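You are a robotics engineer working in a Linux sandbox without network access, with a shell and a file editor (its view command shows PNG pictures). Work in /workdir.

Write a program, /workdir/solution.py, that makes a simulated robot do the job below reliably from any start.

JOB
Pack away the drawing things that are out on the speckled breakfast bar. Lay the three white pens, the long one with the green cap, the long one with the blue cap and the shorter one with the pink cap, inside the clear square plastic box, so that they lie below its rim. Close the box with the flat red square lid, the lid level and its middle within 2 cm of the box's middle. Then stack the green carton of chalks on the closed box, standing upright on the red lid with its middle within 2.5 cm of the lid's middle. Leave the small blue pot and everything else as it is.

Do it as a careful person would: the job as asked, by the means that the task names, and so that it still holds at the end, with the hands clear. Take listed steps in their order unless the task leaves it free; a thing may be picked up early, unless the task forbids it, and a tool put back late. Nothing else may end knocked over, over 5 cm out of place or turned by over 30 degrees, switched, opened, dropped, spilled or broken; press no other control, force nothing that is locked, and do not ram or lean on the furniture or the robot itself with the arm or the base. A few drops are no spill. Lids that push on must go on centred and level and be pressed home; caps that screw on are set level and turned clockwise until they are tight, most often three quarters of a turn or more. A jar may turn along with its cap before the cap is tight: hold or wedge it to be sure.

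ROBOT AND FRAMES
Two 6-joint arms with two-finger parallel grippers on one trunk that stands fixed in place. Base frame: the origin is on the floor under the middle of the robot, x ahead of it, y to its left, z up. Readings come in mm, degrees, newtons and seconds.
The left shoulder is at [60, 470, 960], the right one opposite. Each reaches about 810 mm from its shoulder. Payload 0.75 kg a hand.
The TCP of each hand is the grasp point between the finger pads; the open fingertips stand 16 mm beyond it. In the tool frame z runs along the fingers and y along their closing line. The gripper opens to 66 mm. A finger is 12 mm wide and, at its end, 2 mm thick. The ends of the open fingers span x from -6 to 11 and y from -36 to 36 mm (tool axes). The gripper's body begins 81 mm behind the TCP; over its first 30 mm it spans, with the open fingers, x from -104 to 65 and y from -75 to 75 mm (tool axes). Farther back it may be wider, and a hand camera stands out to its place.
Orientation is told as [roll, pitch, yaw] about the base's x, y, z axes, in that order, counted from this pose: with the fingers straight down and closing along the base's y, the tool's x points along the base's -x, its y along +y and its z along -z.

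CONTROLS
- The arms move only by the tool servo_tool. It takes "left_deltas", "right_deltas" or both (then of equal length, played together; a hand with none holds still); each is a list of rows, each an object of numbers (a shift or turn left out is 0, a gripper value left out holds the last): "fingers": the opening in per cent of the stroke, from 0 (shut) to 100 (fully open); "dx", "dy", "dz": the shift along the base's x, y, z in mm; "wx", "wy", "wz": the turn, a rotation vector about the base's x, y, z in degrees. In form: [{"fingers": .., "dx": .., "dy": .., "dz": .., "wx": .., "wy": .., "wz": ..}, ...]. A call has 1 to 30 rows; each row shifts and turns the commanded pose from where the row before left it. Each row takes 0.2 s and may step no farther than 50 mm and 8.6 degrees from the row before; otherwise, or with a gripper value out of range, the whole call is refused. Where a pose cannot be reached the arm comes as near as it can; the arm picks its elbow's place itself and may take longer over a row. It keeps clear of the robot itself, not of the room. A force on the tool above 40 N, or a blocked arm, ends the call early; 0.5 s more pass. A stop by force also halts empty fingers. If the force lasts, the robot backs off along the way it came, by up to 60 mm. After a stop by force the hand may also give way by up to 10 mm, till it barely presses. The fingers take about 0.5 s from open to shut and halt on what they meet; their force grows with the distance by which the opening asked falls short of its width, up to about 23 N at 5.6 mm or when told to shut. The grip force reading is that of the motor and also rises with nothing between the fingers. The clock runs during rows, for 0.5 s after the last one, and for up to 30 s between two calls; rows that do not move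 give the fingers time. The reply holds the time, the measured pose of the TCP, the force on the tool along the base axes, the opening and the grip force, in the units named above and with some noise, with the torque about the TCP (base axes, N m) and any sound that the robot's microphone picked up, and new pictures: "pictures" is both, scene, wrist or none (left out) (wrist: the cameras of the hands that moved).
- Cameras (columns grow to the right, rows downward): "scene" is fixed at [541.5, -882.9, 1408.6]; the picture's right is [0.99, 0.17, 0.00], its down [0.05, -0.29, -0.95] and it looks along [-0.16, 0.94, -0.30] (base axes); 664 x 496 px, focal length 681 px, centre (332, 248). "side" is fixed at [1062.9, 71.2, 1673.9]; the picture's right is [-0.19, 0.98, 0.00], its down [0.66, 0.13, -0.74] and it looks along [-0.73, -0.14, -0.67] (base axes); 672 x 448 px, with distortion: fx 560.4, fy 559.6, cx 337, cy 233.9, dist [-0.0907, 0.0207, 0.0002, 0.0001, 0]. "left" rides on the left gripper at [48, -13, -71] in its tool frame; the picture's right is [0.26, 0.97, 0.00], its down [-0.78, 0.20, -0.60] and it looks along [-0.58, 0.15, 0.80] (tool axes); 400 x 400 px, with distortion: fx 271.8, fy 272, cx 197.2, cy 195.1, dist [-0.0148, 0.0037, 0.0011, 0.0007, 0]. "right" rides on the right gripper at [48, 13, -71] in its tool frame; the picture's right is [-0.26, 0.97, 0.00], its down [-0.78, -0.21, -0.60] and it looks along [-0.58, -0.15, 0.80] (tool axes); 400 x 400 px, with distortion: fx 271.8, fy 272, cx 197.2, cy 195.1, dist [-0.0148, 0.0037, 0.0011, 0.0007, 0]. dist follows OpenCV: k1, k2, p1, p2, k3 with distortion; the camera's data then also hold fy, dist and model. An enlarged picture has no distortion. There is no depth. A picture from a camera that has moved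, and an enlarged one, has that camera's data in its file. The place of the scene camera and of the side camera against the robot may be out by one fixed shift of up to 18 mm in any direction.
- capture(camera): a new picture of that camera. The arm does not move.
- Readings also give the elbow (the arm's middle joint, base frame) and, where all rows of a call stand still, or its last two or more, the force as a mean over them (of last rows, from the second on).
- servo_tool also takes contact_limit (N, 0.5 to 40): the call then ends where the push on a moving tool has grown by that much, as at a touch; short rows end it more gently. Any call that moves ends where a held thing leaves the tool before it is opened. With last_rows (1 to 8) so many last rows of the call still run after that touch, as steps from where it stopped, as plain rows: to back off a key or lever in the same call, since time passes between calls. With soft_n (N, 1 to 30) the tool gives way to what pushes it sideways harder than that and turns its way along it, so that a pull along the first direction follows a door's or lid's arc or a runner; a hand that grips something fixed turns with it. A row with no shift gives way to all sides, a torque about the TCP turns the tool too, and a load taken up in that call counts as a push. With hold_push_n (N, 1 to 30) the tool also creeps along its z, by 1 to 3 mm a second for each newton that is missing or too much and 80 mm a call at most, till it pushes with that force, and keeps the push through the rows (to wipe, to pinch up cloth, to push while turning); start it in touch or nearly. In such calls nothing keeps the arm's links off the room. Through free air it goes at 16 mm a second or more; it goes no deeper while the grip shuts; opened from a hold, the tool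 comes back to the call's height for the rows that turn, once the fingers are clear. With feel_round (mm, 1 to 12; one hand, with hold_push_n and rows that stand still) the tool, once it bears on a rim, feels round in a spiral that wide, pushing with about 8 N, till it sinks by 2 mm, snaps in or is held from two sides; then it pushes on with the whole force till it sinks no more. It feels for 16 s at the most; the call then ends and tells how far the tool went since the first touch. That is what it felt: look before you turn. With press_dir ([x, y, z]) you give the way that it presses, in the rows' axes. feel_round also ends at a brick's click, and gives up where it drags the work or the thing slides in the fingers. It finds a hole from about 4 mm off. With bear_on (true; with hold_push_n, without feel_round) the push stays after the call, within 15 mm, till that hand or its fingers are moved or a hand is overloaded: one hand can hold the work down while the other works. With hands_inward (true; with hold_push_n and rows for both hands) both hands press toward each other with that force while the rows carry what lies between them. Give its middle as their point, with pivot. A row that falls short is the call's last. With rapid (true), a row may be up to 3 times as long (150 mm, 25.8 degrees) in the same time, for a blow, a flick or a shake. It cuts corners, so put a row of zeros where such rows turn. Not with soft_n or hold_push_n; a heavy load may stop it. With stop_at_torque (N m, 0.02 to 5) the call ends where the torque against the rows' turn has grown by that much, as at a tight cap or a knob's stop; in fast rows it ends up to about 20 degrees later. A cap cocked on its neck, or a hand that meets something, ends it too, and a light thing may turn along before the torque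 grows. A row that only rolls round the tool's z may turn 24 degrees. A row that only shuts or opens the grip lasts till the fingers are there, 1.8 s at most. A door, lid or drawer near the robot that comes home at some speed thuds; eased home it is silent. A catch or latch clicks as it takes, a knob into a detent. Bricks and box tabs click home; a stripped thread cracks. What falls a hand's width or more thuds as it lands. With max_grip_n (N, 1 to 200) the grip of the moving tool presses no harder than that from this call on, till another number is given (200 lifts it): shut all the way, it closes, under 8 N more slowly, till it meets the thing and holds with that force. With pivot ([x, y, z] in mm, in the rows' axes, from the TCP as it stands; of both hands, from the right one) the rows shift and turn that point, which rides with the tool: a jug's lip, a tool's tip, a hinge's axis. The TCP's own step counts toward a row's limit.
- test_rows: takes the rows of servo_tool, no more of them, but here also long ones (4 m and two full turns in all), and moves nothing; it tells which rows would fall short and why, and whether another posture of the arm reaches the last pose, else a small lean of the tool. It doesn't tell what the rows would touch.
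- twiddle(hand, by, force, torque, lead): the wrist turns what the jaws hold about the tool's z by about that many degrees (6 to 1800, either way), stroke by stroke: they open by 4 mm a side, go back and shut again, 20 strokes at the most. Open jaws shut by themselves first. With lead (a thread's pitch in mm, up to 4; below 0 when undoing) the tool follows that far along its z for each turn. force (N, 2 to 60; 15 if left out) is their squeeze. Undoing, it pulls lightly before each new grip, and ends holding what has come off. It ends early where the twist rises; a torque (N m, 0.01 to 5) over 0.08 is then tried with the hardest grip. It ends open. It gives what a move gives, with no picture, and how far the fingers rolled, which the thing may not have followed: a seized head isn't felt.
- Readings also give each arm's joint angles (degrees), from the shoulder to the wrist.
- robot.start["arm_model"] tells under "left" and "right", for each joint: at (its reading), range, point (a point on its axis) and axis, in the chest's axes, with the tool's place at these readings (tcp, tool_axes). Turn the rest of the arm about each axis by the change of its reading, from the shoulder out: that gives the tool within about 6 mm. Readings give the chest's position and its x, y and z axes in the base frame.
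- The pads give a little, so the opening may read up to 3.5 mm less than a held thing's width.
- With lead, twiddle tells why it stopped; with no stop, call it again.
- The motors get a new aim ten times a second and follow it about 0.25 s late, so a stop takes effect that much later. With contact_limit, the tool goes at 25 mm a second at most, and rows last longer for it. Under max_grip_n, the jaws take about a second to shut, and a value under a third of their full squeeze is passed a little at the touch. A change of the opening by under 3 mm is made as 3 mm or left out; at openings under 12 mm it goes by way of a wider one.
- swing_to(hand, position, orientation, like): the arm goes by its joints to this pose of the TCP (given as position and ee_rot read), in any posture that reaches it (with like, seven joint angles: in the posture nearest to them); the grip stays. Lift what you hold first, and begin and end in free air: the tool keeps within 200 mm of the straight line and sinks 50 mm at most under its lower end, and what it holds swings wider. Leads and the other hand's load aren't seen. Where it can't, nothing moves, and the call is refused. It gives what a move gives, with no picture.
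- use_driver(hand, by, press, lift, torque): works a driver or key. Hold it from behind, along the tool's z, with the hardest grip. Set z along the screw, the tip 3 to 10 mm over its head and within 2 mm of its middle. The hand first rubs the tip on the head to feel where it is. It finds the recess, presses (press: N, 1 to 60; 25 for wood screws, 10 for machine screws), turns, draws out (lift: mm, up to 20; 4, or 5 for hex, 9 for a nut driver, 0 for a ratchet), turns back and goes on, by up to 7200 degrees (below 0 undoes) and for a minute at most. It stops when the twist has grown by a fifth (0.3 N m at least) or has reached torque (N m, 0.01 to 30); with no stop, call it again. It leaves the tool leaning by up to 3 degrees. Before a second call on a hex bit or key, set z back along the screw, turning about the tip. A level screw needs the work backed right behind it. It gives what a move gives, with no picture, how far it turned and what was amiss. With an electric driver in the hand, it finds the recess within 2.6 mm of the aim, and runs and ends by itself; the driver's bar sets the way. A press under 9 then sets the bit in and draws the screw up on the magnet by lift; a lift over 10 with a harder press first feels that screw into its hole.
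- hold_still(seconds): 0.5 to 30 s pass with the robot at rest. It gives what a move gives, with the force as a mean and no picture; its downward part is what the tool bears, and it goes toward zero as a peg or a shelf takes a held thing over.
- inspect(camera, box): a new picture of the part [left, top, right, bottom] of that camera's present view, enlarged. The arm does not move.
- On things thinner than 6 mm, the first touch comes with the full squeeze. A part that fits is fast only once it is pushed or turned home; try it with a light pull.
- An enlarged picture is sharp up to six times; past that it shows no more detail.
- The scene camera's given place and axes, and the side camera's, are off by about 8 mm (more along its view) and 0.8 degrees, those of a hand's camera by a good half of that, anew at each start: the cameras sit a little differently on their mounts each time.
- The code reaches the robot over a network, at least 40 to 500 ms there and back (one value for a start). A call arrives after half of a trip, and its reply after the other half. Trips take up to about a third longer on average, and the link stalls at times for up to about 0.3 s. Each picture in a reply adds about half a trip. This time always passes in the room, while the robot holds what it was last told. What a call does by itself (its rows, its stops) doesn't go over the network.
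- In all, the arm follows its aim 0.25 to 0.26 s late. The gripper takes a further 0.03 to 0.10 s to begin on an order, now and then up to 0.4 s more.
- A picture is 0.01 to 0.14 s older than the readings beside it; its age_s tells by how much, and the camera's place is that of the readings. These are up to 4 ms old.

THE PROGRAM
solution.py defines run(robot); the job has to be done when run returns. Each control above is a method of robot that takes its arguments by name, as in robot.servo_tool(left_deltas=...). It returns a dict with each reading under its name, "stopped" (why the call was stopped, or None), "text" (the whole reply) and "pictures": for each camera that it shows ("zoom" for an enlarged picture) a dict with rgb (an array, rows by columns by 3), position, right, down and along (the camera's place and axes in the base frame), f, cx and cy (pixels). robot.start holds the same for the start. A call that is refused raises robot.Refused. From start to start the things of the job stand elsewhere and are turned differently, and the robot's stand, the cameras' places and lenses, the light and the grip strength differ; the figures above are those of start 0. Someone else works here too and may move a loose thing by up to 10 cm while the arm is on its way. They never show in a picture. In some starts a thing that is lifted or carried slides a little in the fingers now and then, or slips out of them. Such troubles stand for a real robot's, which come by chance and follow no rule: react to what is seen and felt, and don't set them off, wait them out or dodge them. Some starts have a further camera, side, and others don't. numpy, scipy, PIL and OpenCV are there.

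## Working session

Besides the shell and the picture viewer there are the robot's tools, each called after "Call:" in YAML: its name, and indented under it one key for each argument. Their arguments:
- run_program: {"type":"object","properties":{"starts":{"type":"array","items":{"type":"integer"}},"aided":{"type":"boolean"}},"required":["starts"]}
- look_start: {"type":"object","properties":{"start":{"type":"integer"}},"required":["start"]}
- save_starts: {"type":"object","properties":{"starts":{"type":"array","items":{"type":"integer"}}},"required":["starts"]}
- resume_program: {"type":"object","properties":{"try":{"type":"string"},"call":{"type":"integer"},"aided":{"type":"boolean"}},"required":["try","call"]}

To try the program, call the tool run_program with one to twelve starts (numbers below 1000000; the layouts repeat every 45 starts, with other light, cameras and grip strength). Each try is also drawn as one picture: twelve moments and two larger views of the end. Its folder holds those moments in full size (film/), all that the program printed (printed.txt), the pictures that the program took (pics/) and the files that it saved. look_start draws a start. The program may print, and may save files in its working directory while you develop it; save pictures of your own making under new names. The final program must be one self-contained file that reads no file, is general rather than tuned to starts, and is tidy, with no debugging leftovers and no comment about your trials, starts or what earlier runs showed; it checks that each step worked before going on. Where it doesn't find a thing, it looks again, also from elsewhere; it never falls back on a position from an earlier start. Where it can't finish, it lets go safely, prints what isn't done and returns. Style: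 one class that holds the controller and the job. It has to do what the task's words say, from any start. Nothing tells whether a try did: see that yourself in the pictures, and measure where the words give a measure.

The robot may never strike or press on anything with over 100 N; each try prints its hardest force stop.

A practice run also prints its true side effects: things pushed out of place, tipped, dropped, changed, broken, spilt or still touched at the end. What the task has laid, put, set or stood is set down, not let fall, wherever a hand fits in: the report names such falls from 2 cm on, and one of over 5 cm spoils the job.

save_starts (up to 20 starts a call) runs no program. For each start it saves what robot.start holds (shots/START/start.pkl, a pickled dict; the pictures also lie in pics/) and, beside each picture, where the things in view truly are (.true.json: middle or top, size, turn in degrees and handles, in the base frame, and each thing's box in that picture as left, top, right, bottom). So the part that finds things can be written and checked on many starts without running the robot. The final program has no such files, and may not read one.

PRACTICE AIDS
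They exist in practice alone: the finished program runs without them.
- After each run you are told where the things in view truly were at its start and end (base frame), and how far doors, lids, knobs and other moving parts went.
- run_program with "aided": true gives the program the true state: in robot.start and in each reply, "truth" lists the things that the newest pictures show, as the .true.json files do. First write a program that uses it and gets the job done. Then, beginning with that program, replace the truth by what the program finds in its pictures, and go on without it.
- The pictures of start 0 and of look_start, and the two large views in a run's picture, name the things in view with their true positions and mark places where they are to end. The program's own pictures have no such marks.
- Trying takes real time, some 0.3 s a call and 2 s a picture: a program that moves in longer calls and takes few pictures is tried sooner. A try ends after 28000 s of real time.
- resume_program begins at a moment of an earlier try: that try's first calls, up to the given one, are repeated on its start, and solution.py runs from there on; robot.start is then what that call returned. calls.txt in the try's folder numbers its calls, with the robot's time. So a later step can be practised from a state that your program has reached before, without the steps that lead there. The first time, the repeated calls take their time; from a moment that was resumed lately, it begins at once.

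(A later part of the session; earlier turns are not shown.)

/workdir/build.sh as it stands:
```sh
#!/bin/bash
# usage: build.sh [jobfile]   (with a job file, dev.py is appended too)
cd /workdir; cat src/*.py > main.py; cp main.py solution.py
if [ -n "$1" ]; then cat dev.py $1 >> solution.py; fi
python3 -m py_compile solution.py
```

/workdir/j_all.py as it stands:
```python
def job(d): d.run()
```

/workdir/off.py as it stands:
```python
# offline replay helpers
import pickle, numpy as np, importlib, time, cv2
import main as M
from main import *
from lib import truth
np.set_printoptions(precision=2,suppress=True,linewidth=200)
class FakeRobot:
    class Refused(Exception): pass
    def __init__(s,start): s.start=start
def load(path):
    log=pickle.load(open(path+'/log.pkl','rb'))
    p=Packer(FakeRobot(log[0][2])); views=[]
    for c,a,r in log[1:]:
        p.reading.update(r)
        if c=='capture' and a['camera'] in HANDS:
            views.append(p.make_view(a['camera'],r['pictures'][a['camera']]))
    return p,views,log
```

View /workdir/runs/019_start12/film.png

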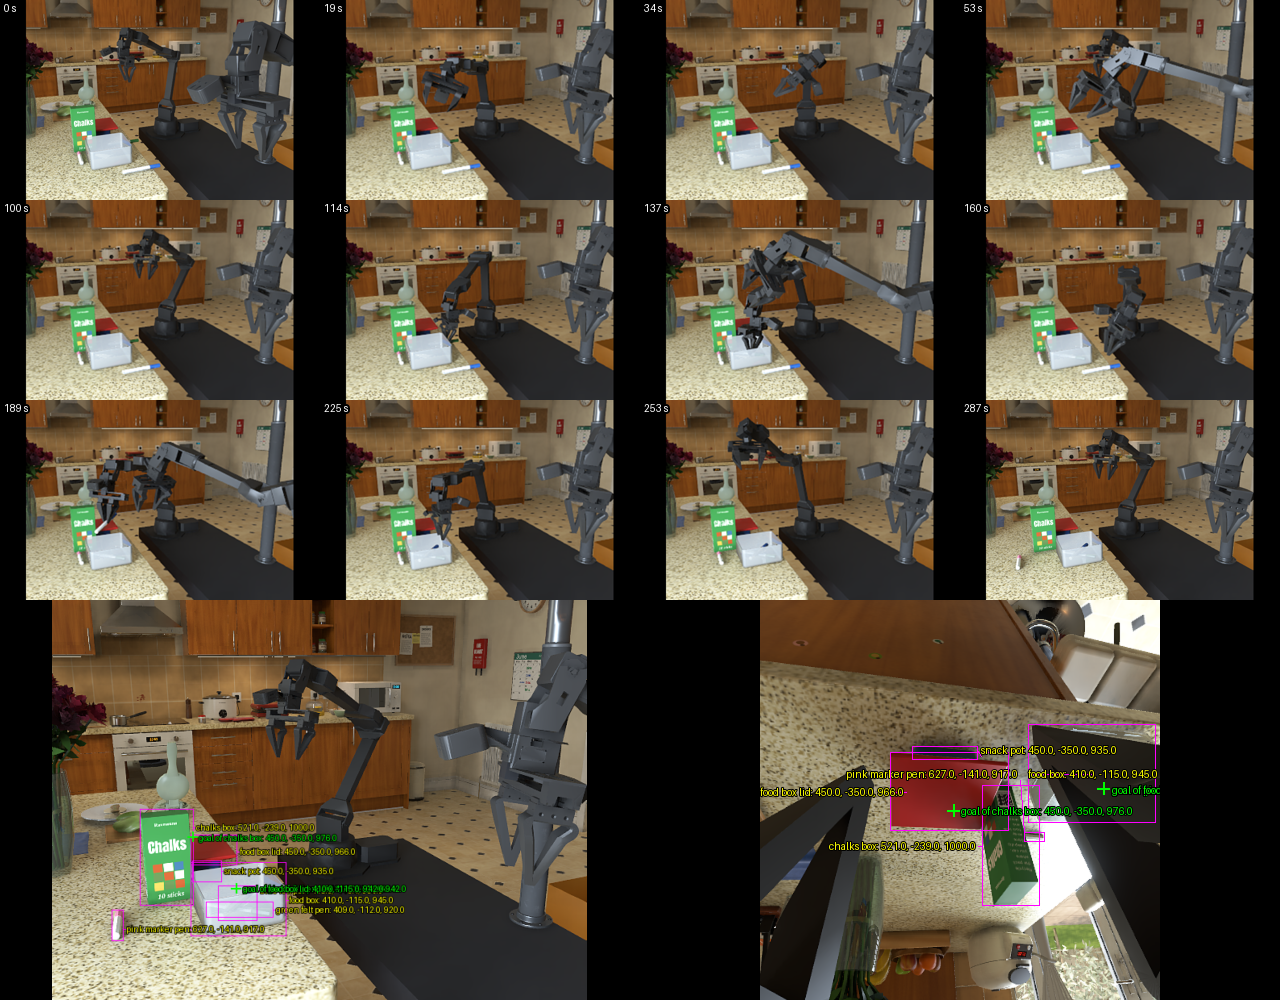

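```bash
cd /workdir; cat src/d_find.py
```

```text
    # ------------------------------------------------------------------ finding things

    @staticmethod
    def chroma(view, sigma):
        """Per pixel, the logarithms of red and of blue against green."""
        light = np.log(blur(view.rgb.astype(np.float32), sigma) + 8)
        return light[..., [0, 2]] - light[..., 1:2]

    def colours(self, view):
        """Per colour of the job, how well each pixel fits it (0 to 1), the bar's own tint taken off."""
        if not hasattr(view, "colours"):
            a, b = np.moveaxis(self.chroma(view, 0.7) - np.float32(self.tint[view.hand]), -1, 0)
            grey = blur(view.rgb.astype(np.float32).mean(-1), 0.6)
            size = int(np.clip(2100 / max(view.pose[2, 3] - BAR, 1), 7, 15)) | 1
            speckle = cv2.getStructuringElement(cv2.MORPH_ELLIPSE, (size, size))
            ground = cv2.morphologyEx(grey, cv2.MORPH_CLOSE, speckle)
            plain = 1 - ramp(cv2.morphologyEx((ground - grey) / (ground + 10), cv2.MORPH_CLOSE, speckle), 0.05, 0.22)
            neutral = (1 - ramp(np.abs(a + 0.3 * b), 0.08, 0.25)) * ramp(grey, 50, 80)
            white = neutral * (0.7 * ramp(b, -0.02, 0.17) + 0.3 * plain)
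            red = ramp(a + 0.8 * np.minimum(b, 0), 0.06, 0.9)
            green = ramp(-a - 0.6 * b, 0.1, 0.7)
            view.colours = {
                "red": red / np.maximum(cv2.dilate(red, np.ones((9, 9), np.uint8)), 0.25),
                "green": green,
                "print": cv2.morphologyEx(green, cv2.MORPH_CLOSE, np.ones((15, 15), np.uint8)),
                "blue": ramp(np.minimum(b - 0.2, -1.2 * a - 0.05), 0, 0.4),
                "pink": ramp(np.minimum(a - 0.03, b - 0.08), 0, 0.22) * (1 - ramp(a - b, 0.2, 0.4)),
                "white": white,
                "clear": white + 0.8 * (1 - ramp(np.log(ground + 1), 4.7, 5.55))}
        return view.colours

    def parts(self, name):
        """The convex parts of a thing that stand out: their corners in its own frame, and their colour."""
        half = HALVES[name]
        if name in PENS:
            ring, joint = heading(np.arange(0, 360, 30))[:, [2, 0, 1]] * half[1], PENS[name][2] - half[0]
            spans = ((-half[0], joint), name), ((joint, half[0]), "white")
            return [(np.vstack([ring + [x, 0, 0] for x in ends]), colour) for ends, colour in spans]
        if name == "box":
            arc = BOX_CORNER * heading(np.linspace(0, 90, 4)) + half - [BOX_CORNER, BOX_CORNER, 0.5]
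            points = (corners([1, 1, 1])[:, None] * arc).reshape(-1, 3)
            return [(points - BOX_TAPER * np.sign(points) * [1, 1, 0] * (points[:, 2:] < 0), "white")]
        if name == "lid":
            bevel = (LID / 2 - 0.6, 2.2), (LID / 2 - 2.6, PLATE / 2)
            plate = [corners([reach, reach, rise]) for reach, rise in bevel]
            return [(np.vstack(plate) + (PLUG_DEPTH / 2 - 0.3) * UP, "red")]
        return [(corners(half), "print")]

    def layers(self, name):
        """Level cuts through a thing: colour, height over its middle, span along x, half width, rim."""
        x, y, z = HALVES[name]
        if name in PENS:
            joint = PENS[name][2] - x
            return [(name, 0, (-x, joint), y, 8), ("white", 0, (joint, x), y, 8)]
        return {"box": [("white", h, (-x, x), y, 30) for h in (5 - z, z - 3)],
                "lid": [("red", z, (-x, x), y, 20)],
                "carton": [("print", h, (-x, x), y, 15) for h in (10 - z, 0, z - 10)]}[name]

    @staticmethod
    def hidden(eye, points, blocks):
        """Which points lie behind one of the blocks as seen from the eye, or from each of several."""
        behind = np.zeros(eye.shape[:-1] + points.shape[:-1], bool)
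        for t, half in blocks.values():
            start = ((eye - t[:3, 3]) @ t[:3, :3])[..., None, :]
            run = (points - t[:3, 3]) @ t[:3, :3] - start + 1e-6
            middle, spread = -start / run, np.abs(half / run)
            enter, leave = (middle - spread).max(-1), (middle + spread).min(-1)
            behind = behind | ((enter < leave) & (enter < 0.99) & (leave > 0))
        return behind

    def screens(self, name):
        """The things that can hide this one."""
        lying = [pen for pen in PENS if not self.holder(pen)]
        return self.thing_blocks([name, *lying] + ["box"] * (name not in PENS or name not in lying))

    def visible(self, view, points, name):
        """Which points of a thing the view shows past the fingers, the other arm and the other things."""
        seen = self.sample(view.open, self.project(view, points))
        seen[seen] = ~self.hidden(view.pose[:3, 3], points[seen], {**self.screens(name), **view.blocks})
        return seen

    def guesses(self, name, views, middle, reach):
        """The best level poses of a thing round this middle, from its colours in the views."""
        cell = 2.5 if name in PENS else 4.0
        size = np.hypot(*HALVES[name][:2]) + 30
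        axes = [np.arange(-r - size, r + size, cell) + m for m, r in zip(middle, np.broadcast_to(reach, 2))]
        shape, span = tuple(map(len, axes)), np.arange(-int(size / cell), int(size / cell) + 1) * cell
        evidence = []
        for colour, height, *_ in self.layers(name):
            points = grid(*axes, [middle[2] + height])
            total, count = np.zeros((2, len(points)), np.float32)
            for view in views:
                seen = self.visible(view, points, name) & ((points[:, 0] > self.edge) | (colour != "white"))
                total[seen] += self.sample(self.colours(view)[colour], self.project(view, points[seen]))
                count += seen
            evidence.append(((total + 0.03) / (count + 0.1)).reshape(shape))
        yaws = np.arange(0, {"box": 90, "lid": 90, "carton": 180}.get(name, 360), 5)
        best, best_yaw = np.full(shape, -1.0), np.zeros(shape)
        for yaw in yaws:
            x, y, _ = (grid(span, span, [0]) @ about(2, yaw)).T.reshape(3, len(span), -1)
            scores = []
            for image, (_, _, (low, high), half, rim) in zip(evidence, self.layers(name)):
                out = np.maximum.reduce([low - x, x - high, np.abs(y) - half])
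                core, ring = 1 - ramp(out, -cell, 0), ramp(out, 0, cell) * (out < rim)
                scores.append(cv2.filter2D(image, -1, np.float32(core / core.sum() - 0.7 * ring / ring.sum())))
            score = (np.mean(scores, 0) + np.min(scores, 0)) / 2
            best_yaw[score > best] = yaw
            best = np.maximum(best, score)
        spots = grid(*axes, [middle[2]]).reshape(*shape, 3)
        best[np.any(np.abs(spots - middle)[..., :2] > reach, -1) | (spots[..., 0] < self.edge)] = -1
        found = []
        while len(found) < 3 and best.max() > 0.12:
            at = np.unravel_index(best.argmax(), shape)
            found.append(pose(spots[at], about(2, best_yaw[at])))
            best[np.linalg.norm(spots - spots[at], axis=-1) < 25] = -1
        return found

    def outline(self, view, points, spacing=4.0):
        """Points along the outline of a convex part in a view, and the outward normals in the picture."""
        pixels = self.project(view, points)
        ring = cv2.convexHull(np.float32(pixels), returnPoints=False)[:, 0]
        runs = pixels[np.roll(ring, -1)] - pixels[ring]
        marks = np.r_[0, np.cumsum(np.linalg.norm(runs, axis=1))]
        where = np.linspace(0, marks[-1], int(np.clip(marks[-1] / spacing, 1, 1200)), endpoint=False)
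        side, share = np.divmod(np.interp(where, marks, np.arange(len(marks))), 1)
        side, share = np.minimum(side.astype(int), len(ring) - 1), share[:, None]
        spots = points[ring[side]] * (1 - share) + points[np.roll(ring, -1)[side]] * share
        return spots, unit(runs[side] + 1e-9)[:, ::-1] * [1, -1]

    def fit(self, name, views, start, freedom, reach=9.0):
        """Fit a thing's outline to the views; the columns of freedom say how it may shift and turn.

        Returns its pose, how many spots of the outline are in sight, what share of them was met,
        how loosely they fix the pose, and how well the inside of each part has its colour.
        """
        parts, t = self.parts(name), start
        swell = np.array([SWELL.get(colour, (0.0, 0.4)) for _, colour in parts])
        prior = np.linalg.inv(block_diag(freedom @ freedom.T, np.diag(swell[:, 1] ** 2)))
        for reach in (reach, reach, 0.6 * reach, 0.4 * reach, 3.0, 2.5):
            rates, miss, count = [np.zeros((0, len(prior)))], [np.zeros(0)], 0
            for view in views:
                for k, (part, colour) in enumerate(parts):
                    points, normals = self.outline(view, carry(t, part))
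                    seen = self.visible(view, points, name)
                    if not seen.any():
                        continue
                    points, normals = points[seen], normals[seen]
                    pixels = self.project(view, points) + swell[k, 0] * normals
                    image = self.colours(view)["clear" if name == "box" else colour]
                    shift, fall = self.find_steps(image, pixels, normals, round(2 * reach) / 2)
                    rate = self.pose_rates(self.pixel_rates(view, points), points, t[:3, 3])
                    rate = np.c_[np.sum(rate * normals[..., None], 1), np.eye(len(parts))[[k] * len(points)]]
                    good, count = fall > (0.15 if colour == "white" else 0.2), count + len(points)
                    rates.append(rate[good])
                    miss.append(shift[good])
            rates, miss, step = np.vstack(rates), np.concatenate(miss), np.zeros(len(prior))
            gone = np.r_[offset(start, t), np.zeros(len(parts))]
            for scale in (2 * reach, reach, reach / 2, max(reach / 3, 1.2)):
                weight = 0.4 / (1 + ((rates @ step - miss) / scale) ** 2) ** 2
                normal = (rates.T * weight) @ rates + prior
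                step = np.linalg.solve(normal, (rates.T * weight) @ miss - prior @ gone)
            t = moved(t, step[:3], step[3:6])
        found = Record(pose=t, count=count, met=np.sum(np.abs(rates @ step - miss) < 1.6) / (count + 5),
                       doubt=np.sqrt(np.linalg.eigvalsh(np.linalg.inv(normal)[:6, :6]).max()),
                       fillings=self.fillings(name, views, t))
        found.filling = min(found.fillings, default=1.0)
        found.good = found.met > 0.5 and found.filling > (0.42 if found.met > 0.75 else 0.55)
        return found

    def fillings(self, name, views, t):
        """For each part in sight, how well the views show its colour where it would be at this pose."""
        shares = []
        for part, colour in self.parts(name):
            inside = part.mean(0) + grid(*[np.linspace(-0.4, 0.4, 5)] * 3) * np.ptp(part, axis=0) * [1, 0.7, 0.7]
            points = carry(t, inside)
            values = np.concatenate([self.sample(self.colours(view)[colour], self.project(view, points))
                                     [self.visible(view, points, name)] for view in views])
            if len(values) >= 10:
                shares.append(values.mean())
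        return shares

    def bare_share(self, name, view):
        """The share of a thing's outline inside which the view shows neither its colour nor glare."""
        bare, colours = [np.zeros(5)], self.colours(view)
        for part, colour in self.parts(name):
            points, normals = self.outline(view, carry(self.things[name], part))
            depths = np.array([3, 6.5] if name in PENS else [4, 7, 10])[:, None, None]
            inner = points - depths * (normals @ view.pose[:3, :2].T)
            inside = self.sample(np.maximum(colours[colour], colours["white"]), self.project(view, inner))
            bare.append(inside.max(0)[self.visible(view, inner, name).all(0)] < 0.3)
        return np.concatenate(bare).mean()

    def find(self, name, views, middle, reach):
        """Look for a thing in these views, round a place; says whether it is now known."""
        rests = [0.0]
        if name == "lid":
            rests = [POT_HEIGHT, BOX_HEIGHT - PLUG_DEPTH / 2, 0.0]
        elif name == "carton" and self.packed == set(PENS):
            rests.append(BOX_HEIGHT + PLATE)
        elif self.near_box(name):
            rests.append(BOX_HEIGHT)
        heights = BAR + HALVES[name][2] + np.array(rests)
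        guesses = [guess for z in heights for guess in self.guesses(name, views, np.r_[middle[:2], z], reach)]
        freedom = 10 * (LOOSE if name == "lid" else LEVEL)
        spins = {"carton": about(2, [0, 60, 120]), "lid": turn(18 * heading([0, 90, 180, 270]))}.get(name, [])
        others = (self.fit(name, views, guess @ pose(rotation=spin), 3 * freedom, 27.0).pose
                  for guess in guesses for spin in spins)
        if name in self.things and name not in PENS:
            last = self.things[name]
            guesses.append(last if name == "lid" else levelled(last, heights[np.abs(heights - last[2, 3]).argmin()]))
        fits = []
        for starts in (guesses, others):
            if not any(f.met > 0.8 for f in fits):
                fits += [self.fit(name, views, start, freedom) for start in starts]
                fits = [f for f in fits if f.good and f.doubt < 2.5 and len(f.fillings) == len(self.parts(name))]
        if fits:
            self.know(name, max(fits, key=lambda f: f.met * f.filling).pose)
        return bool(fits)

    def know(self, name, t):
        """Note where a thing is; the box goes along with its seated lid, and the pens with their box."""
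        if name == "lid" and self.closed() and self.seated(t):
            lid = self.things["lid"]
            self.know("box", levelled(t, 0) @ np.linalg.inv(levelled(lid, 0)) @ self.things["box"])
        if name == "lid" and "pot" in self.things and abs(t[2, 3] - BAR - POT_HEIGHT - HALVES["lid"][2]) < 5:
            if np.linalg.norm(t[:2, 3] - self.things["pot"][:2, 3]) > 25:
                self.things["pot"] = levelled(t, BAR + POT_HEIGHT / 2)
        if name == "box" and name in self.things:
            t = t @ pose(rotation=about(2, -90 * np.round(yaw_of(np.linalg.inv(self.things[name]) @ t) / 90)))
            for pen in self.packed:
                self.things[pen] = t @ np.linalg.inv(self.things[name]) @ self.things[pen]
        self.things[name] = t
        self.lost.discard(name)

    def apart(self, a, b):
        return np.linalg.norm(self.things[a][:2, 3] - self.things[b][:2, 3])

    def near_box(self, name):
        """Whether this is a pen that was last known in, over or beside the box."""
        return name in PENS and {name, "box", "pot"} <= set(self.things) and self.apart(name, "box") < BOX

    def on_rim(self, name):
        return bool(self.things[name][2, 3] > BAR + BOX_HEIGHT)

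    def review(self, view, target=None):
        """Check the known places against a view; says whether it shows the target in its place.

        The place of a pen or the lid is trimmed from a steep view. Raises Trouble if a thing seems to
        have gone, twice a step at the most: after that it is the view that misleads.
        """
        confirmed, gone = False, set()
        for name in set(THINGS) - self.packed - self.lost - ({"box"} if self.closed() else set()):
            t = self.things[name]
            dip = unit(view.pose[:3, 3] - t[:3, 3])[2]
            if self.holder(name) or dip < 0.25:
                continue
            found, bare = self.fit(name, [view], t, 3 * LEVEL), self.bare_share(name, view) > 0.22
            shift, trims = np.abs(offset(t, found.pose)).max(), name not in ("box", "carton") and dip > 0.5
            if not found.good:
                if found.count >= 45 and (bare or (found.met < 0.2 and name != "box")):
                    gone.add(name)
            elif shift > (5 if name == target and found.doubt < 1.2 and not trims else 10):
                gone.add(name)
            elif name == target and found.doubt < 2 and not bare:
                confirmed = True
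                if trims:
                    self.know(name, found.pose)
        gone = {name for name in gone if self.alarms[name] < 2}
        self.alarms.update(gone)
        self.lost |= gone
        if gone:
            raise Trouble("not seen where expected: " + ", ".join(map(called, sorted(gone))))
        return confirmed

    def cap_in_box(self, name, view):
        """Whether the view shows a pen's cap through the box's opening and over its floor."""
        box, half = self.things["box"], BOX / 2 - BOX_WALL
        spots = carry(box, grid(*[np.arange(2 - half, half, 1.5)] * 2, [12 - BOX_HEIGHT / 2]))
        pixels = self.project(view, spots)
        at_rim = carry(np.linalg.inv(box), self.cast(view, pixels, BAR + BOX_HEIGHT))
        seen = self.visible(view, spots, "box") & (np.abs(at_rim[:, :2]).max(1) < half)
        area = 1.5 ** 2 * np.sum(seen & (self.sample(self.colours(view)[name], pixels) > 0.6))
        return area > 0.25 * PENS[name][1] * PENS[name][2]

    # ------------------------------------------------------------------ looking round

    def viewpoint(self, hand, points, screens, distances, rises, alone):
        """The merit and the joints of the best free pose from which a hand's camera sees the points."""
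        far, rise, azimuth, roll = grid(distances, rises, np.arange(0, 360, 24), np.arange(0, 360, 30)).T
        axes = about(2, azimuth + 7 * rise) @ about(1, 90 + rise) @ about(2, roll)
        cameras = pose(points.mean(0) - far[:, None] * (axes @ unit(np.array([0.0, -0.1, 1.0]))), axes)
        q = self.joints_for(hand, cameras @ np.linalg.inv(self.mount(hand)))
        free = (self.leeway(q) > 4) & (np.abs(q[:, 3]) < 80)
        free[free] = self.clearance(hand, q[free], STROKE, alone=alone) > 25
        if not free.any():
            return -np.inf, None
        q, cameras = q[free], cameras[free]
        picture = self.robot.start["pictures"][hand]
        eye = Record(hand=hand, rgb=picture["rgb"], lens=self.lens(picture), gap=STROKE, pose=cameras)
        screens = {**screens, **({} if alone else self.arm_blocks(OTHER[hand]))}
        seen = self.sample(self.open_part(eye), self.project(eye, points))
        seen &= ~self.hidden(cameras[:, :3, 3], points, screens)
        before = np.array(self.looked_from[hand][-8:] + [np.full(6, 999.0)])
        novelty = np.minimum(np.linalg.norm((q[:, None] - before) * JOINT_COST, axis=2).min(1), 45)
        merit = (150 * seen.mean(1) + novelty - 40 * cameras[:, 2, 2] - 0.05 * far[free]
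                 - 0.3 * np.linalg.norm((q - self.joints(hand)) * JOINT_COST, axis=1))
        return merit.max(), q[merit.argmax()]

    def look(self, points, screens, hands=HANDS, distances=(270, 330, 400), rises=(40, 55, 70, 85), alone=True):
        """Bring the better placed of these hands' cameras to see the points, and take a picture.

        With alone, the other arm makes way unless it holds something.
        """
        alone = alone and not any(self.held.values())
        options = [(*self.viewpoint(hand, points, screens, distances, rises, alone), hand)
                   for hand in hands if not self.held[hand]]
        _, q, hand = max(options, key=lambda option: option[0], default=(0, None, None))
        if q is None:
            raise Trouble("no camera can be brought to look there")
        if alone:
            self.rest(OTHER[hand])
        self.looked_from[hand].append(q)
        self.travel(hand, q)
        self.set_gap(hand, STROKE)
        return self.snap(hand)

    def look_at(self, name, **options):
        """Take a picture of a thing from a new place; the box from low down if the lid is over it."""
        points = carry(self.things[name], grid(*[[-1.2, -0.6, 0, 0.6, 1.2]] * 2, [-1, 1]) * HALVES[name])
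        if name == "box" and "lid" in self.things and self.apart("lid", "box") < 90:
            options = {"rises": (18, 26, 34), **options}
        return self.look(points, self.screens(name), **options)

    def verify(self, name, hand):
        """See a thing in its place while this hand stays near it; returns the hand that saw it."""
        if self.review(self.snap(hand), name):
            return hand
        for _ in range(2):
            if self.review(self.look_at(name, hands=[OTHER[hand]], alone=False, distances=(270, 350, 430, 520)), name):
                return OTHER[hand]
        self.lost.add(name)
        raise Trouble(f"{called(name)} is not to be seen in its place")

    def unseen_spots(self, name, views, middle, reach):
        """A patch of the least seen places where a thing could be, near the middle."""
        spots = grid(*(np.arange(m - r, m + r + 1, 27) for m, r in zip(middle, reach)), [BAR + HALVES[name][2]])
        spots = spots[spots[:, 0] > self.edge]
        for t, half in self.screens(name).values():
            spots = spots[self.block_distance(spots, t, half) > 0]
        times = sum((self.visible(view, spots, name) for view in views), np.zeros(len(spots)))
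        spots = spots[times <= np.percentile(times, 10)]
        away = np.linalg.norm(spots[:, :2] - self.things.get(name, pose([*middle, 0]))[:2, 3], axis=1)
        return spots[np.linalg.norm(spots - spots[away.argmin()], axis=1) < 170]

    def search(self, name, views=()):
        """Look for a thing from one new place after another till two looks agree, first where it was last."""
        self.lost.add(name)
        views, known = list(views), name in self.things
        if self.near_box(name):
            views += [self.look_at("box", rises=(70, 85)) for _ in range(2)]
            on_rim = self.find(name, views, self.things["box"][:2, 3], BOX) and self.on_rim(name)
            if not on_rim and any(self.cap_in_box(name, view) for view in views):
                return self.note_packed(name)
            self.lost.add(name)
        for attempt in range(0 if known else 4, 11):
            middle, reach = (self.things[name][:2, 3], (135, 135)) if attempt < 4 else (WORK_MIDDLE, WORK_REACH)
            with suppress(Trouble):
                if attempt >= 2:
                    views.append(self.look(self.unseen_spots(name, views, middle, reach), self.screens(name)))
                elif attempt or not views:
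                    views.append(self.look_at(name))
                if self.find(name, views, middle, reach):
                    self.lost.add(name)
                    views.append(self.look_at(name))
                    if self.find(name, views, self.things[name][:2, 3], 20):
                        return
        raise Trouble(f"{called(name)} was not found")

    def survey(self):
        """Look over the near middle of the bar with both hands, calibrate them and find the things."""
        self.fences = {"low": (pose([750, 0, 1000]), [500, 900, 100]), "far": (pose([830, 0, 1200]), [300, 900, 500]),
                       **{hand: (pose([650, -780 * MIRROR[hand], 1200]), [300, 380, 300]) for hand in HANDS}}
        views = []
        for hand in sorted(HANDS, key=lambda hand: abs(self.reading[hand + "_position"][1])):
            for x, y in ((400, 0), (400, 170), (540, 150), (580, 0), (540, -130), (400, -180), (370, -60), (450, 60)):
                spots = grid([-90, -30, 30, 90], [-90, -30, 30, 90], [0]) + [x, -MIRROR[hand] * y, BAR]
                views.append(self.look(spots, {}, [hand], (310, 360, 410)))
        self.build_map(views)
        views = [view for view in views if view.placed]
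        self.lost = {name for name in THINGS if not self.find(name, views, WORK_MIDDLE, WORK_REACH)}
        self.merge_views(views)
        self.search_lost(THINGS)
        self.things["pot"] = levelled(self.things["lid"], BAR + POT_HEIGHT / 2)
        self.fence_in()

    def search_lost(self, names):
        for name in names:
            if name in self.lost:
                self.search(name)
                if "pot" in self.things:
                    self.fence_in()

    def fence_in(self):
        """Keep the arms out of the parts of the bar where nothing of the job has been."""
        self.been += [self.things[name][:2, 3] for name in ("pot", "box", "carton", *PENS)]
        x, y = np.array(self.been).T
        back = x[0] + 135
        side = y[x > back - 110].min(initial=y[1]) - 95
        self.fences = {"back": (pose([back + 400, side - 400, 1200]), [400, 400, 400]),
                       "right": (pose([self.edge + 440, y.min() - 700, 1000]), [400, 400, 180])}
```

```bash
cd /workdir; cat t_dist.py; cat al.py; cat slip.py; python3 al.py runs/019_start{2,6,7,9,10,12}
```

```text
# random displacement of one thing, then the whole plan sequence
from t_plan import *
def surface(p,n,t): return carry(t,grid(*[np.linspace(-h,h,2+int(h/5)) for h in HALVES[n]]))
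def displace(p,n,rng):
    for _ in range(200):
        d=rng.uniform(25,100)*heading(rng.uniform(0,360)); grp=['lid','pot'] if n=='lid' else [n]
        new={m:moved(p.things[m],d) for m in grp}
        if new[n][0,3]<p.edge+{'box':62,'lid':60,'carton':50}.get(n,45): continue
        ok=True
        for m in grp:
            P=surface(p,m,new[m])
            for o,t in p.things.items():
                if o not in grp:
                    tt=t.copy(); h=HALVES[o]+[0,0,200]
                    if p.block_distance(P,tt,h).min()<10: ok=False
        if ok: p.things.update(new); return d
def whole(p):
    out=[]; p.push=lambda *a:out.append('push'); p.search=lambda *a:None
    for n in PENS:
        plan=p.plan_pen(n)
        if (not plan or plan.merit<3) and p.make_room(n,plan.merit if plan else -np.inf): plan=p.plan_pen(n)
        out.append(f'{n} '+(f'{plan.merit:.0f}' if plan else 'NONE'))
        if plan:
            g=p.things[n]@np.linalg.inv(plan.load.pose); pl=p.pen_place(plan.hand,plan.load,p.joints_for(plan.hand,g)); p.things[n]=pl.tool@plan.load.pose
        else: p.things[n]=p.things['box']
        p.note_packed(n)
    plan=p.plan_lid(); out.append('lid '+(f'{plan.merit:.0f}' if plan else 'NONE'))
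    if plan:
        g=p.things['lid']@np.linalg.inv(plan.load.pose); pl=p.lid_place(plan.hand,plan.load,p.joints_for(plan.hand,g))
        p.things['lid']=p.pitched(pl.tool,LID_SLOPE-1)@plan.load.pose
        seat=p.seat(); sh=offset(p.things['lid'],seat)[:3]@seat[:3,:3]; ax=np.abs(sh[:2]).argmax(); d=np.sign(sh[ax])*seat[:3,ax]
        pu=p.plan_push(np.r_[(p.things['lid'][:3,3]-LID/2*d)[:2],BAR+BOX_HEIGHT+13],d,abs(sh[ax]),12,skip=['lid'])
        out.append('seat '+(f'{pu.merit:.0f}' if np.isfinite(pu.merit) else 'NONE'))
    p.things['lid']=p.seat()
    plan=p.plan_carton(); out.append('carton '+(f'{plan.merit:.0f}' if plan else 'NONE'))
    return out
def case(k):
    rng=np.random.default_rng(k); s=k%30; p=world(s); n=THINGS[(k//30+k)%6]; d=displace(p,n,rng) if k>=30 else None
    p.fence_in()
    return p,s,n,d
if __name__=='__main__':
    ks=range(int(sys.argv[1]),int(sys.argv[2])) if len(sys.argv)==3 else map(int,sys.argv[2:])
    for k in ks:
        p,s,n,d=case(k); print(k,s,n,None if d is None else np.round(d[:2]),', '.join(whole(p)),flush=True)
# list the alarms of runs: view number, and what the following search found
import sys,re
for r in sys.argv[1:]:
    L=open(r+'/dev.txt').read().split('\n'); last=None; print(r)
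    for i,l in enumerate(L):
        m=re.search(r'snap \w+ #(\d+)',l)
        if m: last=m.group(1)
        if 'TROUBLE' in l and 'TROUBLE' not in L[i-1]:
            k=next((x for x in L[i:] if ' know ' in x),'')
            print('  view',last,l.split(']')[0]+']',l.split('<')[1].strip()[:70],'|',k[k.find('know'):][:12],k[k.rfind('['):] if 'seen' in l else '')
        if '!!' in l: print('    ',l[:200])
# believed vs true place of things while they are held / jumps of resting things
from sv import *
import sys
TN={'lid':'food box lid','carton':'chalks box','box':'food box','green':'green felt pen','blue':'blue felt pen','pink':'pink marker pen'}
for run in sys.argv[1:]:
    p,views,log=state(run); T=[]; cur={}; jumps=[]
    for i,(c,a,r) in enumerate(log):
        for t in r.get('truth') or []:
            o=cur.get(t['name'])
            if o and t['name'] in [*TN.values(),'snack pot'] and o['centre'][2]==t['centre'][2] and o['centre'][2] in (916,917,945,966,1000,935) and np.linalg.norm(np.subtract(o['centre'],t['centre']))>24: jumps.append((i,t['name'],np.subtract(t['centre'],o['centre'])[:2].tolist()))
            cur[t['name']]=t
        T.append({t['name']:t for t in r.get('truth') or []})
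    first=next(th for i,v,th in views if len(th)>=7)
    ns=[n for n in TN if TN[n] in T[0]]
    A=np.array([T[0][TN[n]]['centre'][:2] for n in ns],float); B=np.array([first[n][:2,3] for n in ns])
    U,S,Vt=np.linalg.svd((B-B.mean(0)).T@(A-A.mean(0))); R=U@Vt; d=B.mean(0)-R@A.mean(0)
    out={}
    for k,(i,v,th) in enumerate(views):
        for n in TN:
            if n in th and TN[n] in T[i] and abs(th[n][2,3]-first[n][2,3])>24 and not (n=='carton' and abs(th[n][2,3]-1077.5)<1.5):
                t=T[i][TN[n]]; c=np.array(t['centre'],float); c[:2]=R@c[:2]+d
                tilt=np.degrees(np.arccos(abs(th[n][2,0 if n in PENS else 2]).clip(0,1)))
                out.setdefault(n,[]).append('%.0f/%.0f'%(np.linalg.norm(c-th[n][:3,3]),abs(min(t['tilt'],180-t['tilt'])-tilt)))
    print(run[5:],'; '.join(n+' '+' '.join(x) for n,x in out.items()),'JUMPS',jumps)
runs/019_start2
  view 19 [52 t127 w272] watch TROUBLE the green pen has slid in the fingers | know green [ 
  view 36 [111 t239 w520] watch TROUBLE the pink pen has slid in the fingers | know pink [3 
runs/019_start6
  view 19 [54 t128 w272] review TROUBLE not seen where expected: the box | know box [36 [ 0.4 -0.6  0.   0.  -0.   0.3]
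runs/019_start7
  view 26 [78 t187 w392] watch TROUBLE the blue pen has slid in the fingers | know blue [4 
  view 30 [95 t230 w486] review TROUBLE not seen where expected: the box | know box [42 [-3.6  3.   0.   0.  -0.   0.1]
  view 54 [172 t383 w859] watch TROUBLE the lid has slid in the fingers | know lid [36 
runs/019_start9
  view 44 [138 t335 w727] lower TROUBLE the lid has left the fingers | know lid [ 2 
  view 49 [150 t366 w818] lay_lid TROUBLE no hand can get at the lid | know box [34 
  view 51 [154 t375 w845] lay_lid TROUBLE no hand can get at the lid | know box [34 
  view 53 [158 t383 w871] lay_lid TROUBLE no hand can get at the lid | know box [34 
  view 55 [162 t394 w910] lay_lid TROUBLE no hand can get at the lid |  
runs/019_start10
  view 30 [93 t205 w445] review TROUBLE not seen where expected: the carton | know carton  [-0.1 -0.4  0.   0.  -0.  -0. ]
  view 35 [106 t229 w498] review TROUBLE not seen where expected: the carton | know carton  [-0.6  0.3  0.   0.  -0.   0.3]
  view 41 [128 t268 w600] watch TROUBLE the pink pen has slid in the fingers | know pink [3 
  view 67 [216 t428 w1046] watch TROUBLE the carton has slid in the fingers | know box [34 
runs/019_start12
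  view 35 [114 t264 w550] review TROUBLE not seen where expected: the pink pen | know pink [  [79.3  7.8  0.  -0.   0.  -5.8]
  view 38 [121 t279 w588] pack_pen TROUBLE no hand can get at the pink pen |  
  view 38 [121 t279 w588] pack_pen TROUBLE no hand can get at the pink pen |  
  view 38 [121 t279 w588] pack_pen TROUBLE no hand can get at the pink pen |  
  view 38 [121 t279 w588] pack_pen TROUBLE no hand can get at the pink pen |  
```

```bash
cd /workdir; for s in 2 6 7 9 10 12; do echo == $s; grep -h "in hand\|FAULT\|< oversee\|TROUBLE" runs/019_start$s/dev.txt | cut -c1-150; done
```

```text
== 2
[47 t115 w242]   FAULT slide green
[50 t123 w261]   FAULT belief swung green
[52 t127 w272]     in hand green [ -5.   -0.1 -10.   -0.1 -29.9  -0.3]
[52 t127 w272]    < watch TROUBLE the green pen has slid in the fingers
[52 t127 w272]   < oversee TROUBLE the green pen has slid in the fingers
[52 t127 w272]  < pack_pen TROUBLE the green pen has slid in the fingers
[56 t136 w295]     in hand green [ 0.5  0.   3.9 -0.2  2.3 -0.6]
[56 t136 w295]   < oversee True
[80 t178 w384]     in hand blue [0. 0. 0. 0. 0. 0.]
[82 t182 w393]     in hand blue [-0.1  0.6  3.7  0.1 -0.2  0.1]
[82 t182 w393]   < oversee True
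[104 t222 w473]   FAULT slide pink
[107 t230 w495]   FAULT belief swung pink
[109 t235 w510]     in hand pink [0. 0. 0. 0. 0. 0.]
[111 t239 w520]     in hand pink [-0.2  0.5 -0.7 -0.3 35.5 -0. ]
[111 t239 w520]    < watch TROUBLE the pink pen has slid in the fingers
[111 t239 w520]   < oversee TROUBLE the pink pen has slid in the fingers
[111 t239 w520]  < pack_pen TROUBLE the pink pen has slid in the fingers
[115 t251 w552]     in hand pink [ 1.9 -0.4 -0.  -0.  -0.   0.2]
[115 t251 w552]   < oversee True
[145 t304 w677]     in hand lid [ 1.3 -1.9  0.2  3.1  0.3 -0.5]
[149 t321 w725]       in hand lid [ 0.3 -0.3 -1.  -0.4 -0.2 -0. ]
[149 t321 w725]     < oversee True
[151 t322 w731]      in hand lid [-0.4 -0.4  0.3 -0.3 -0.   0.2]
[154 t325 w739]      in hand lid [-0.5 -0.2  0.1 -0.2 -0.   0.2]
[203 t435 w1047]      in hand carton [ 0.7  0.1  0.4 -0.5 -0.7 -2.6]
[203 t435 w1047]    < oversee True
[206 t438 w1059]     in hand carton [-0.6  0.9 -0.1 -0.1 -0.1 -0.3]
== 6
[54 t128 w272]     in hand green [-3.5  0.  -0.3 -0.2 -1.3 -0.6]
[54 t128 w272]    < review TROUBLE not seen where expected: the box
[54 t128 w272]   < oversee TROUBLE not seen where expected: the box
[54 t128 w272]  < pack_pen TROUBLE not seen where expected: the box
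[62 t144 w311]     in hand green [-0.  -0.3 -0.1 -0.  -0.1 -0. ]
[62 t144 w311]   < oversee True
[87 t194 w415]     in hand blue [-0.8  0.1  0.5  0.1  1.8  0.2]
[87 t194 w415]   < oversee True
[110 t245 w527]     in hand pink [-1.6 -0.2 -0.8  0.1  0.1 -0.4]
[110 t245 w527]   < oversee True
[143 t304 w663]     in hand lid [ 2.8 -1.2  1.7  3.5  0.5 -0.7]
[147 t320 w713]       in hand lid [-1.1 -3.9 -2.5 -0.6 -0.4  0.9]
[147 t320 w713]     < oversee True
[149 t322 w718]      in hand lid [-0.5 -0.3  0.1 -0.8  0.3 -0.1]
[151 t323 w723]      in hand lid [ 0.1 -0.1 -0.1 -0.4  0.2  0.1]
[196 t412 w971]      in hand carton [ 0.1 -0.2 -1.2  0.1  0.4 -1.4]
[196 t412 w971]    < oversee True
[199 t415 w985]     in hand carton [-0.2 -0.4  0.  -0.1 -0.   0.2]
== 7
[53 t134 w281]     in hand green [-0.5 -0.  -0.8 -0.2 -0.6  0.5]
[53 t134 w281]   < oversee True
[71 t168 w349]   FAULT slide blue
[74 t177 w368]   FAULT belief swung blue
[76 t181 w378]     in hand blue [0. 0. 0. 0. 0. 0.]
[78 t187 w392]     in hand blue [-12.1   0.1  -3.6  -0.2  17.6   0.5]
[78 t187 w392]    < watch TROUBLE the blue pen has slid in the fingers
[78 t187 w392]   < oversee TROUBLE the blue pen has slid in the fingers
[78 t187 w392]  < pack_pen TROUBLE the blue pen has slid in the fingers
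[83 t203 w427]     in hand blue [-0.6 -0.1  1.8 -0.1  1.8 -0.1]
[83 t203 w427]   < oversee True
[95 t230 w486]     < review TROUBLE not seen where expected: the box
[95 t230 w486]    < push TROUBLE not seen where expected: the box
[95 t230 w486]   < make_room TROUBLE not seen where expected: the box
[95 t230 w486]  < pack_pen TROUBLE not seen where expected: the box
[133 t306 w661]     in hand pink [0. 0. 0. 0. 0. 0.]
[135 t310 w671]     in hand pink [0. 0. 0. 0. 0. 0.]
[135 t310 w671]   < oversee False
[166 t368 w813]    FAULT slide lid
[168 t370 w822]     in hand lid [ 1.   2.   0.1 -2.8  0.3  0.9]
[170 t378 w844]     FAULT belief swung lid
[172 t383 w859]       in hand lid [-20.8   0.5  -0.1   0.2 -20.5  -1.3]
[172 t383 w859]      < watch TROUBLE the lid has slid in the fingers
[172 t383 w859]     < oversee TROUBLE the lid has slid in the fingers
[172 t383 w859]    < lower TROUBLE the lid has slid in the fingers
[172 t383 w859]   < lay_lid TROUBLE the lid has slid in the fingers
[172 t383 w859]  < close_box TROUBLE the lid has slid in the fingers
[177 t396 w901]       in hand lid [ 0.9  0.  -0.5  0.8  0.3  0.5]
[177 t396 w901]     < oversee True
[179 t398 w910]      in hand lid [-0.6 -0.1  0.1  0.2 -0.  -0.3]
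[182 t401 w922]      in hand lid [ 0.1  0.3  0.   0.1 -0.   0. ]
[226 t483 w1161]      in hand carton [ 1.6  1.5  2.5 -1.4 -1.1  0.3]
[226 t483 w1161]    < oversee True
[230 t487 w1178]     in hand carton [ 0.7  0.7  1.8 -0.4  0.2 -0.4]
== 9
[51 t131 w265]     in hand green [-1.1 -0.   0.1  0.  -0.  -0.1]
[51 t131 w265]   < oversee True
[75 t188 w384]     in hand blue [-1.7 -0.2  0.1 -0.6 -0.2 -0.5]
[75 t188 w384]   < oversee True
[102 t256 w540]     in hand pink [ 1.2  0.2  1.4  0.   0.2 -0.4]
[102 t256 w540]   < oversee True
[134 t322 w690]     in hand lid [ 0.  -3.1 -0.3  2.4 -0.  -0.1]
[136 t333 w718]     FAULT drop lid
[138 t335 w727]    < lower TROUBLE the lid has left the fingers
[138 t335 w727]   < lay_lid TROUBLE the lid has left the fingers
[138 t335 w727]  < close_box TROUBLE the lid has left the fingers
[150 t366 w818]   < lay_lid TROUBLE no hand can get at the lid
[150 t366 w818]  < close_box TROUBLE no hand can get at the lid
[154 t375 w845]   < lay_lid TROUBLE no hand can get at the lid
[154 t375 w845]  < close_box TROUBLE no hand can get at the lid
[158 t383 w871]   < lay_lid TROUBLE no hand can get at the lid
[158 t383 w871]  < close_box TROUBLE no hand can get at the lid
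[162 t394 w910]   < lay_lid TROUBLE no hand can get at the lid
[162 t394 w910]  < close_box TROUBLE no hand can get at the lid
== 10
[52 t125 w266]     in hand green [ 0.2  0.2  0.6 -0.2 -0.6  0.4]
[52 t125 w266]   < oversee True
[77 t174 w377]     in hand blue [-0.4 -0.2 -0.1 -0.2  0.1 -0.2]
[77 t174 w377]   < oversee True
[93 t205 w445]    < review TROUBLE not seen where expected: the carton
[93 t205 w445]   < take TROUBLE not seen where expected: the carton
[93 t205 w445]  < pack_pen TROUBLE not seen where expected: the carton
[106 t229 w498]    < review TROUBLE not seen where expected: the carton
[106 t229 w498]   < take TROUBLE not seen where expected: the carton
[106 t229 w498]  < pack_pen TROUBLE not seen where expected: the carton
[123 t255 w559]   FAULT slide pink
[126 t264 w587]   FAULT belief swung pink
[128 t268 w600]     in hand pink [ -7.4  -0.    2.8  -0.1 -14.8   0.3]
[128 t268 w600]    < watch TROUBLE the pink pen has slid in the fingers
[128 t268 w600]   < oversee TROUBLE the pink pen has slid in the fingers
[128 t268 w600]  < pack_pen TROUBLE the pink pen has slid in the fingers
[132 t279 w630]     in hand pink [-0.2 -0.1 -0.3 -0.  -0.2 -0.1]
[132 t279 w630]   < oversee True
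[165 t333 w767]     in hand lid [ 2.2 -2.1  1.1  3.2  0.2 -0.6]
[170 t349 w812]       in hand lid [-2.  -1.2 -0.7 -0.8 -0.1  0.7]
[170 t349 w812]     < oversee True
[172 t350 w819]      in hand lid [-0.4 -0.3 -0.1 -0.2 -0.1 -0.1]
[174 t352 w825]      in hand lid [ 0.2 -0.3 -0.3 -0.1  0.1 -0.1]
[212 t416 w1002]   FAULT slide carton
[214 t422 w1025]    FAULT belief swung carton
[216 t428 w1046]      in hand carton [-10.1   0.2 -19.   -0.9 -14.5  -1.9]
[216 t428 w1046]     < watch TROUBLE the carton has slid in the fingers
[216 t428 w1046]    < oversee TROUBLE the carton has slid in the fingers
[216 t428 w1046]   < lower TROUBLE the carton has slid in the fingers
[216 t428 w1046]  < stack_carton TROUBLE the carton has slid in the fingers
[221 t442 w1091]      in hand carton [-0.3  1.3  0.9  0.3  0.2  0.1]
[221 t442 w1091]    < oversee True
[226 t446 w1112]     in hand carton [ 0.1 -0.4  0.2 -0.1 -0.1  0.1]
== 12
[50 t129 w268]     in hand green [-3.   0.2  1.6 -0.2 -1.   0.5]
[50 t129 w268]   < oversee True
[77 t184 w381]     in hand blue [0. 0. 0. 0. 0. 0.]
[79 t189 w394]     in hand blue [-1.7 -0.3 -1.3 -0.4 -0.2 -0.2]
[79 t189 w394]   < oversee True
[114 t264 w550]     < review TROUBLE not seen where expected: the pink pen
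[114 t264 w550]    < verify TROUBLE not seen where expected: the pink pen
[114 t264 w550]   < take TROUBLE not seen where expected: the pink pen
[114 t264 w550]  < pack_pen TROUBLE not seen where expected: the pink pen
[121 t279 w588]  < pack_pen TROUBLE no hand can get at the pink pen
[121 t279 w588]  < pack_pen TROUBLE no hand can get at the pink pen
[121 t279 w588]  < pack_pen TROUBLE no hand can get at the pink pen
[121 t279 w588]  < pack_pen TROUBLE no hand can get at the pink pen
```

```bash
cd /workdir
nproc; free -g | head -2; cat t_plan.py; ./build.sh j_all.py; for r in runs/01[0-9]_start*; do [ -f $r/state.pkl ] && echo $r; done | wc -l; timeout 500 python3 slip.py runs/019_start{2,6,7,9,10,12} | cut -c1-420
```

```text
2
               total        used        free      shared  buff/cache   available
Mem:               3           0           3           0           0           3
from off import *
import sys
from lib import start
NAMES={'lid':'food box lid','carton':'chalks box','box':'food box','green':'green felt pen','blue':'blue felt pen','pink':'pink marker pen'}
def world(s):
    p=Packer(FakeRobot(start(s))); T=truth(s); L=np.array(T['food box lid']['centre'],float)
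    for n,d,yaw in (('lid',(0,0),0),('pot',(0,0),0),('green',(-88,120),0),('blue',(-88,370),0),('pink',(100,202),90)):
        p.things[n]=pose([L[0]+d[0],L[1]+d[1],BAR+HALVES[n][2]+50*(n=='lid')],about(2,yaw))
    for n in ('box','carton'): p.things[n]=pose([*T[NAMES[n]]['centre'][:2],BAR+HALVES[n][2]],about(2,T[NAMES[n]]['yaw']))
    p.edge=L[0]-135; p.fence_in(); return p
def desc(p,plan,**o):
    if not plan: return 'NONE'
    g=p.things[plan.load.name]@np.linalg.inv(plan.load.pose); q=p.joints_for(plan.hand,g)
    return f"{plan.hand[0]} m{plan.merit:.1f} g{plan.gap:.0f} z{np.round(g[:3,2],2)} c{p.clearance(plan.hand,q,plan.gap,[plan.load.name],alone=True,**o)[0]:.0f} q{np.round(q).astype(int)}"
if __name__=='__main__':
  for s in map(int,sys.argv[1:]):
    p=world(s); out=[]
    for n in PENS:
        t=time.time(); plan=p.plan_pen(n); o=f'{s} {n} {desc(p,plan,low=True)}'
        if plan:
            g=p.things[n]@np.linalg.inv(plan.load.pose); pl=p.pen_place(plan.hand,plan.load,p.joints_for(plan.hand,g)); t_=pl.tool@plan.load.pose
            rel=np.linalg.inv(p.things['box'])@t_; o+=f' | place m{pl.merit:.1f} yaw {yaw_of(rel):.0f} {np.round(rel[:3,3])} pitch {57.3*rel[2,0]:.0f}'
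            p.things[n]=pose([*t_[:2,3],920],about(2,yaw_of(t_))); p.packed.add(n)
        if not plan or plan.merit<7 or len(sys.argv)<4: print(o,'%.1fs'%(time.time()-t))
58
019_start2 green 7/25 4/5 1/2; blue 3/0 3/0 1/0; pink 3/33 2/33 2/0 1/0; lid 5/1 3/0 3/1 3/0; carton 1/0 2/2 JUMPS []
019_start6 green 3/0 0/2 1/2 1/2 1/1; blue 2/2 2/1; pink 2/0 0/0 40/9; lid 4/1 3/0 2/1 3/0; carton 2/1 1/2 JUMPS []
019_start7 green 1/0 1/1; blue 11/20 11/20 4/2 3/0; pink 2/0 1/0 2/0 2/0; lid 4/1 21/0 1/0 1/1 1/0; carton 1/1 3/1 JUMPS []
019_start9 green 2/0 1/0; blue 1/0 1/1; pink 1/0 2/0 4/18; lid 3/2 204/34 205/34 5/1 3/0 3/0 3/0 8/3 9/3 9/4 11/4 11/4 JUMPS []
019_start10 green 1/0 2/0; blue 1/0 1/0; pink 8/15 1/1 1/0 3/18; lid 4/1 3/0 1/0 1/0; carton 22/15 1/1 2/2 JUMPS []
019_start12 green 3/0 2/1; blue 1/0 1/0 2/0 10/13 10/13 10/13 JUMPS [(113, 'pink marker pen', [49.0, 5.0])]
```

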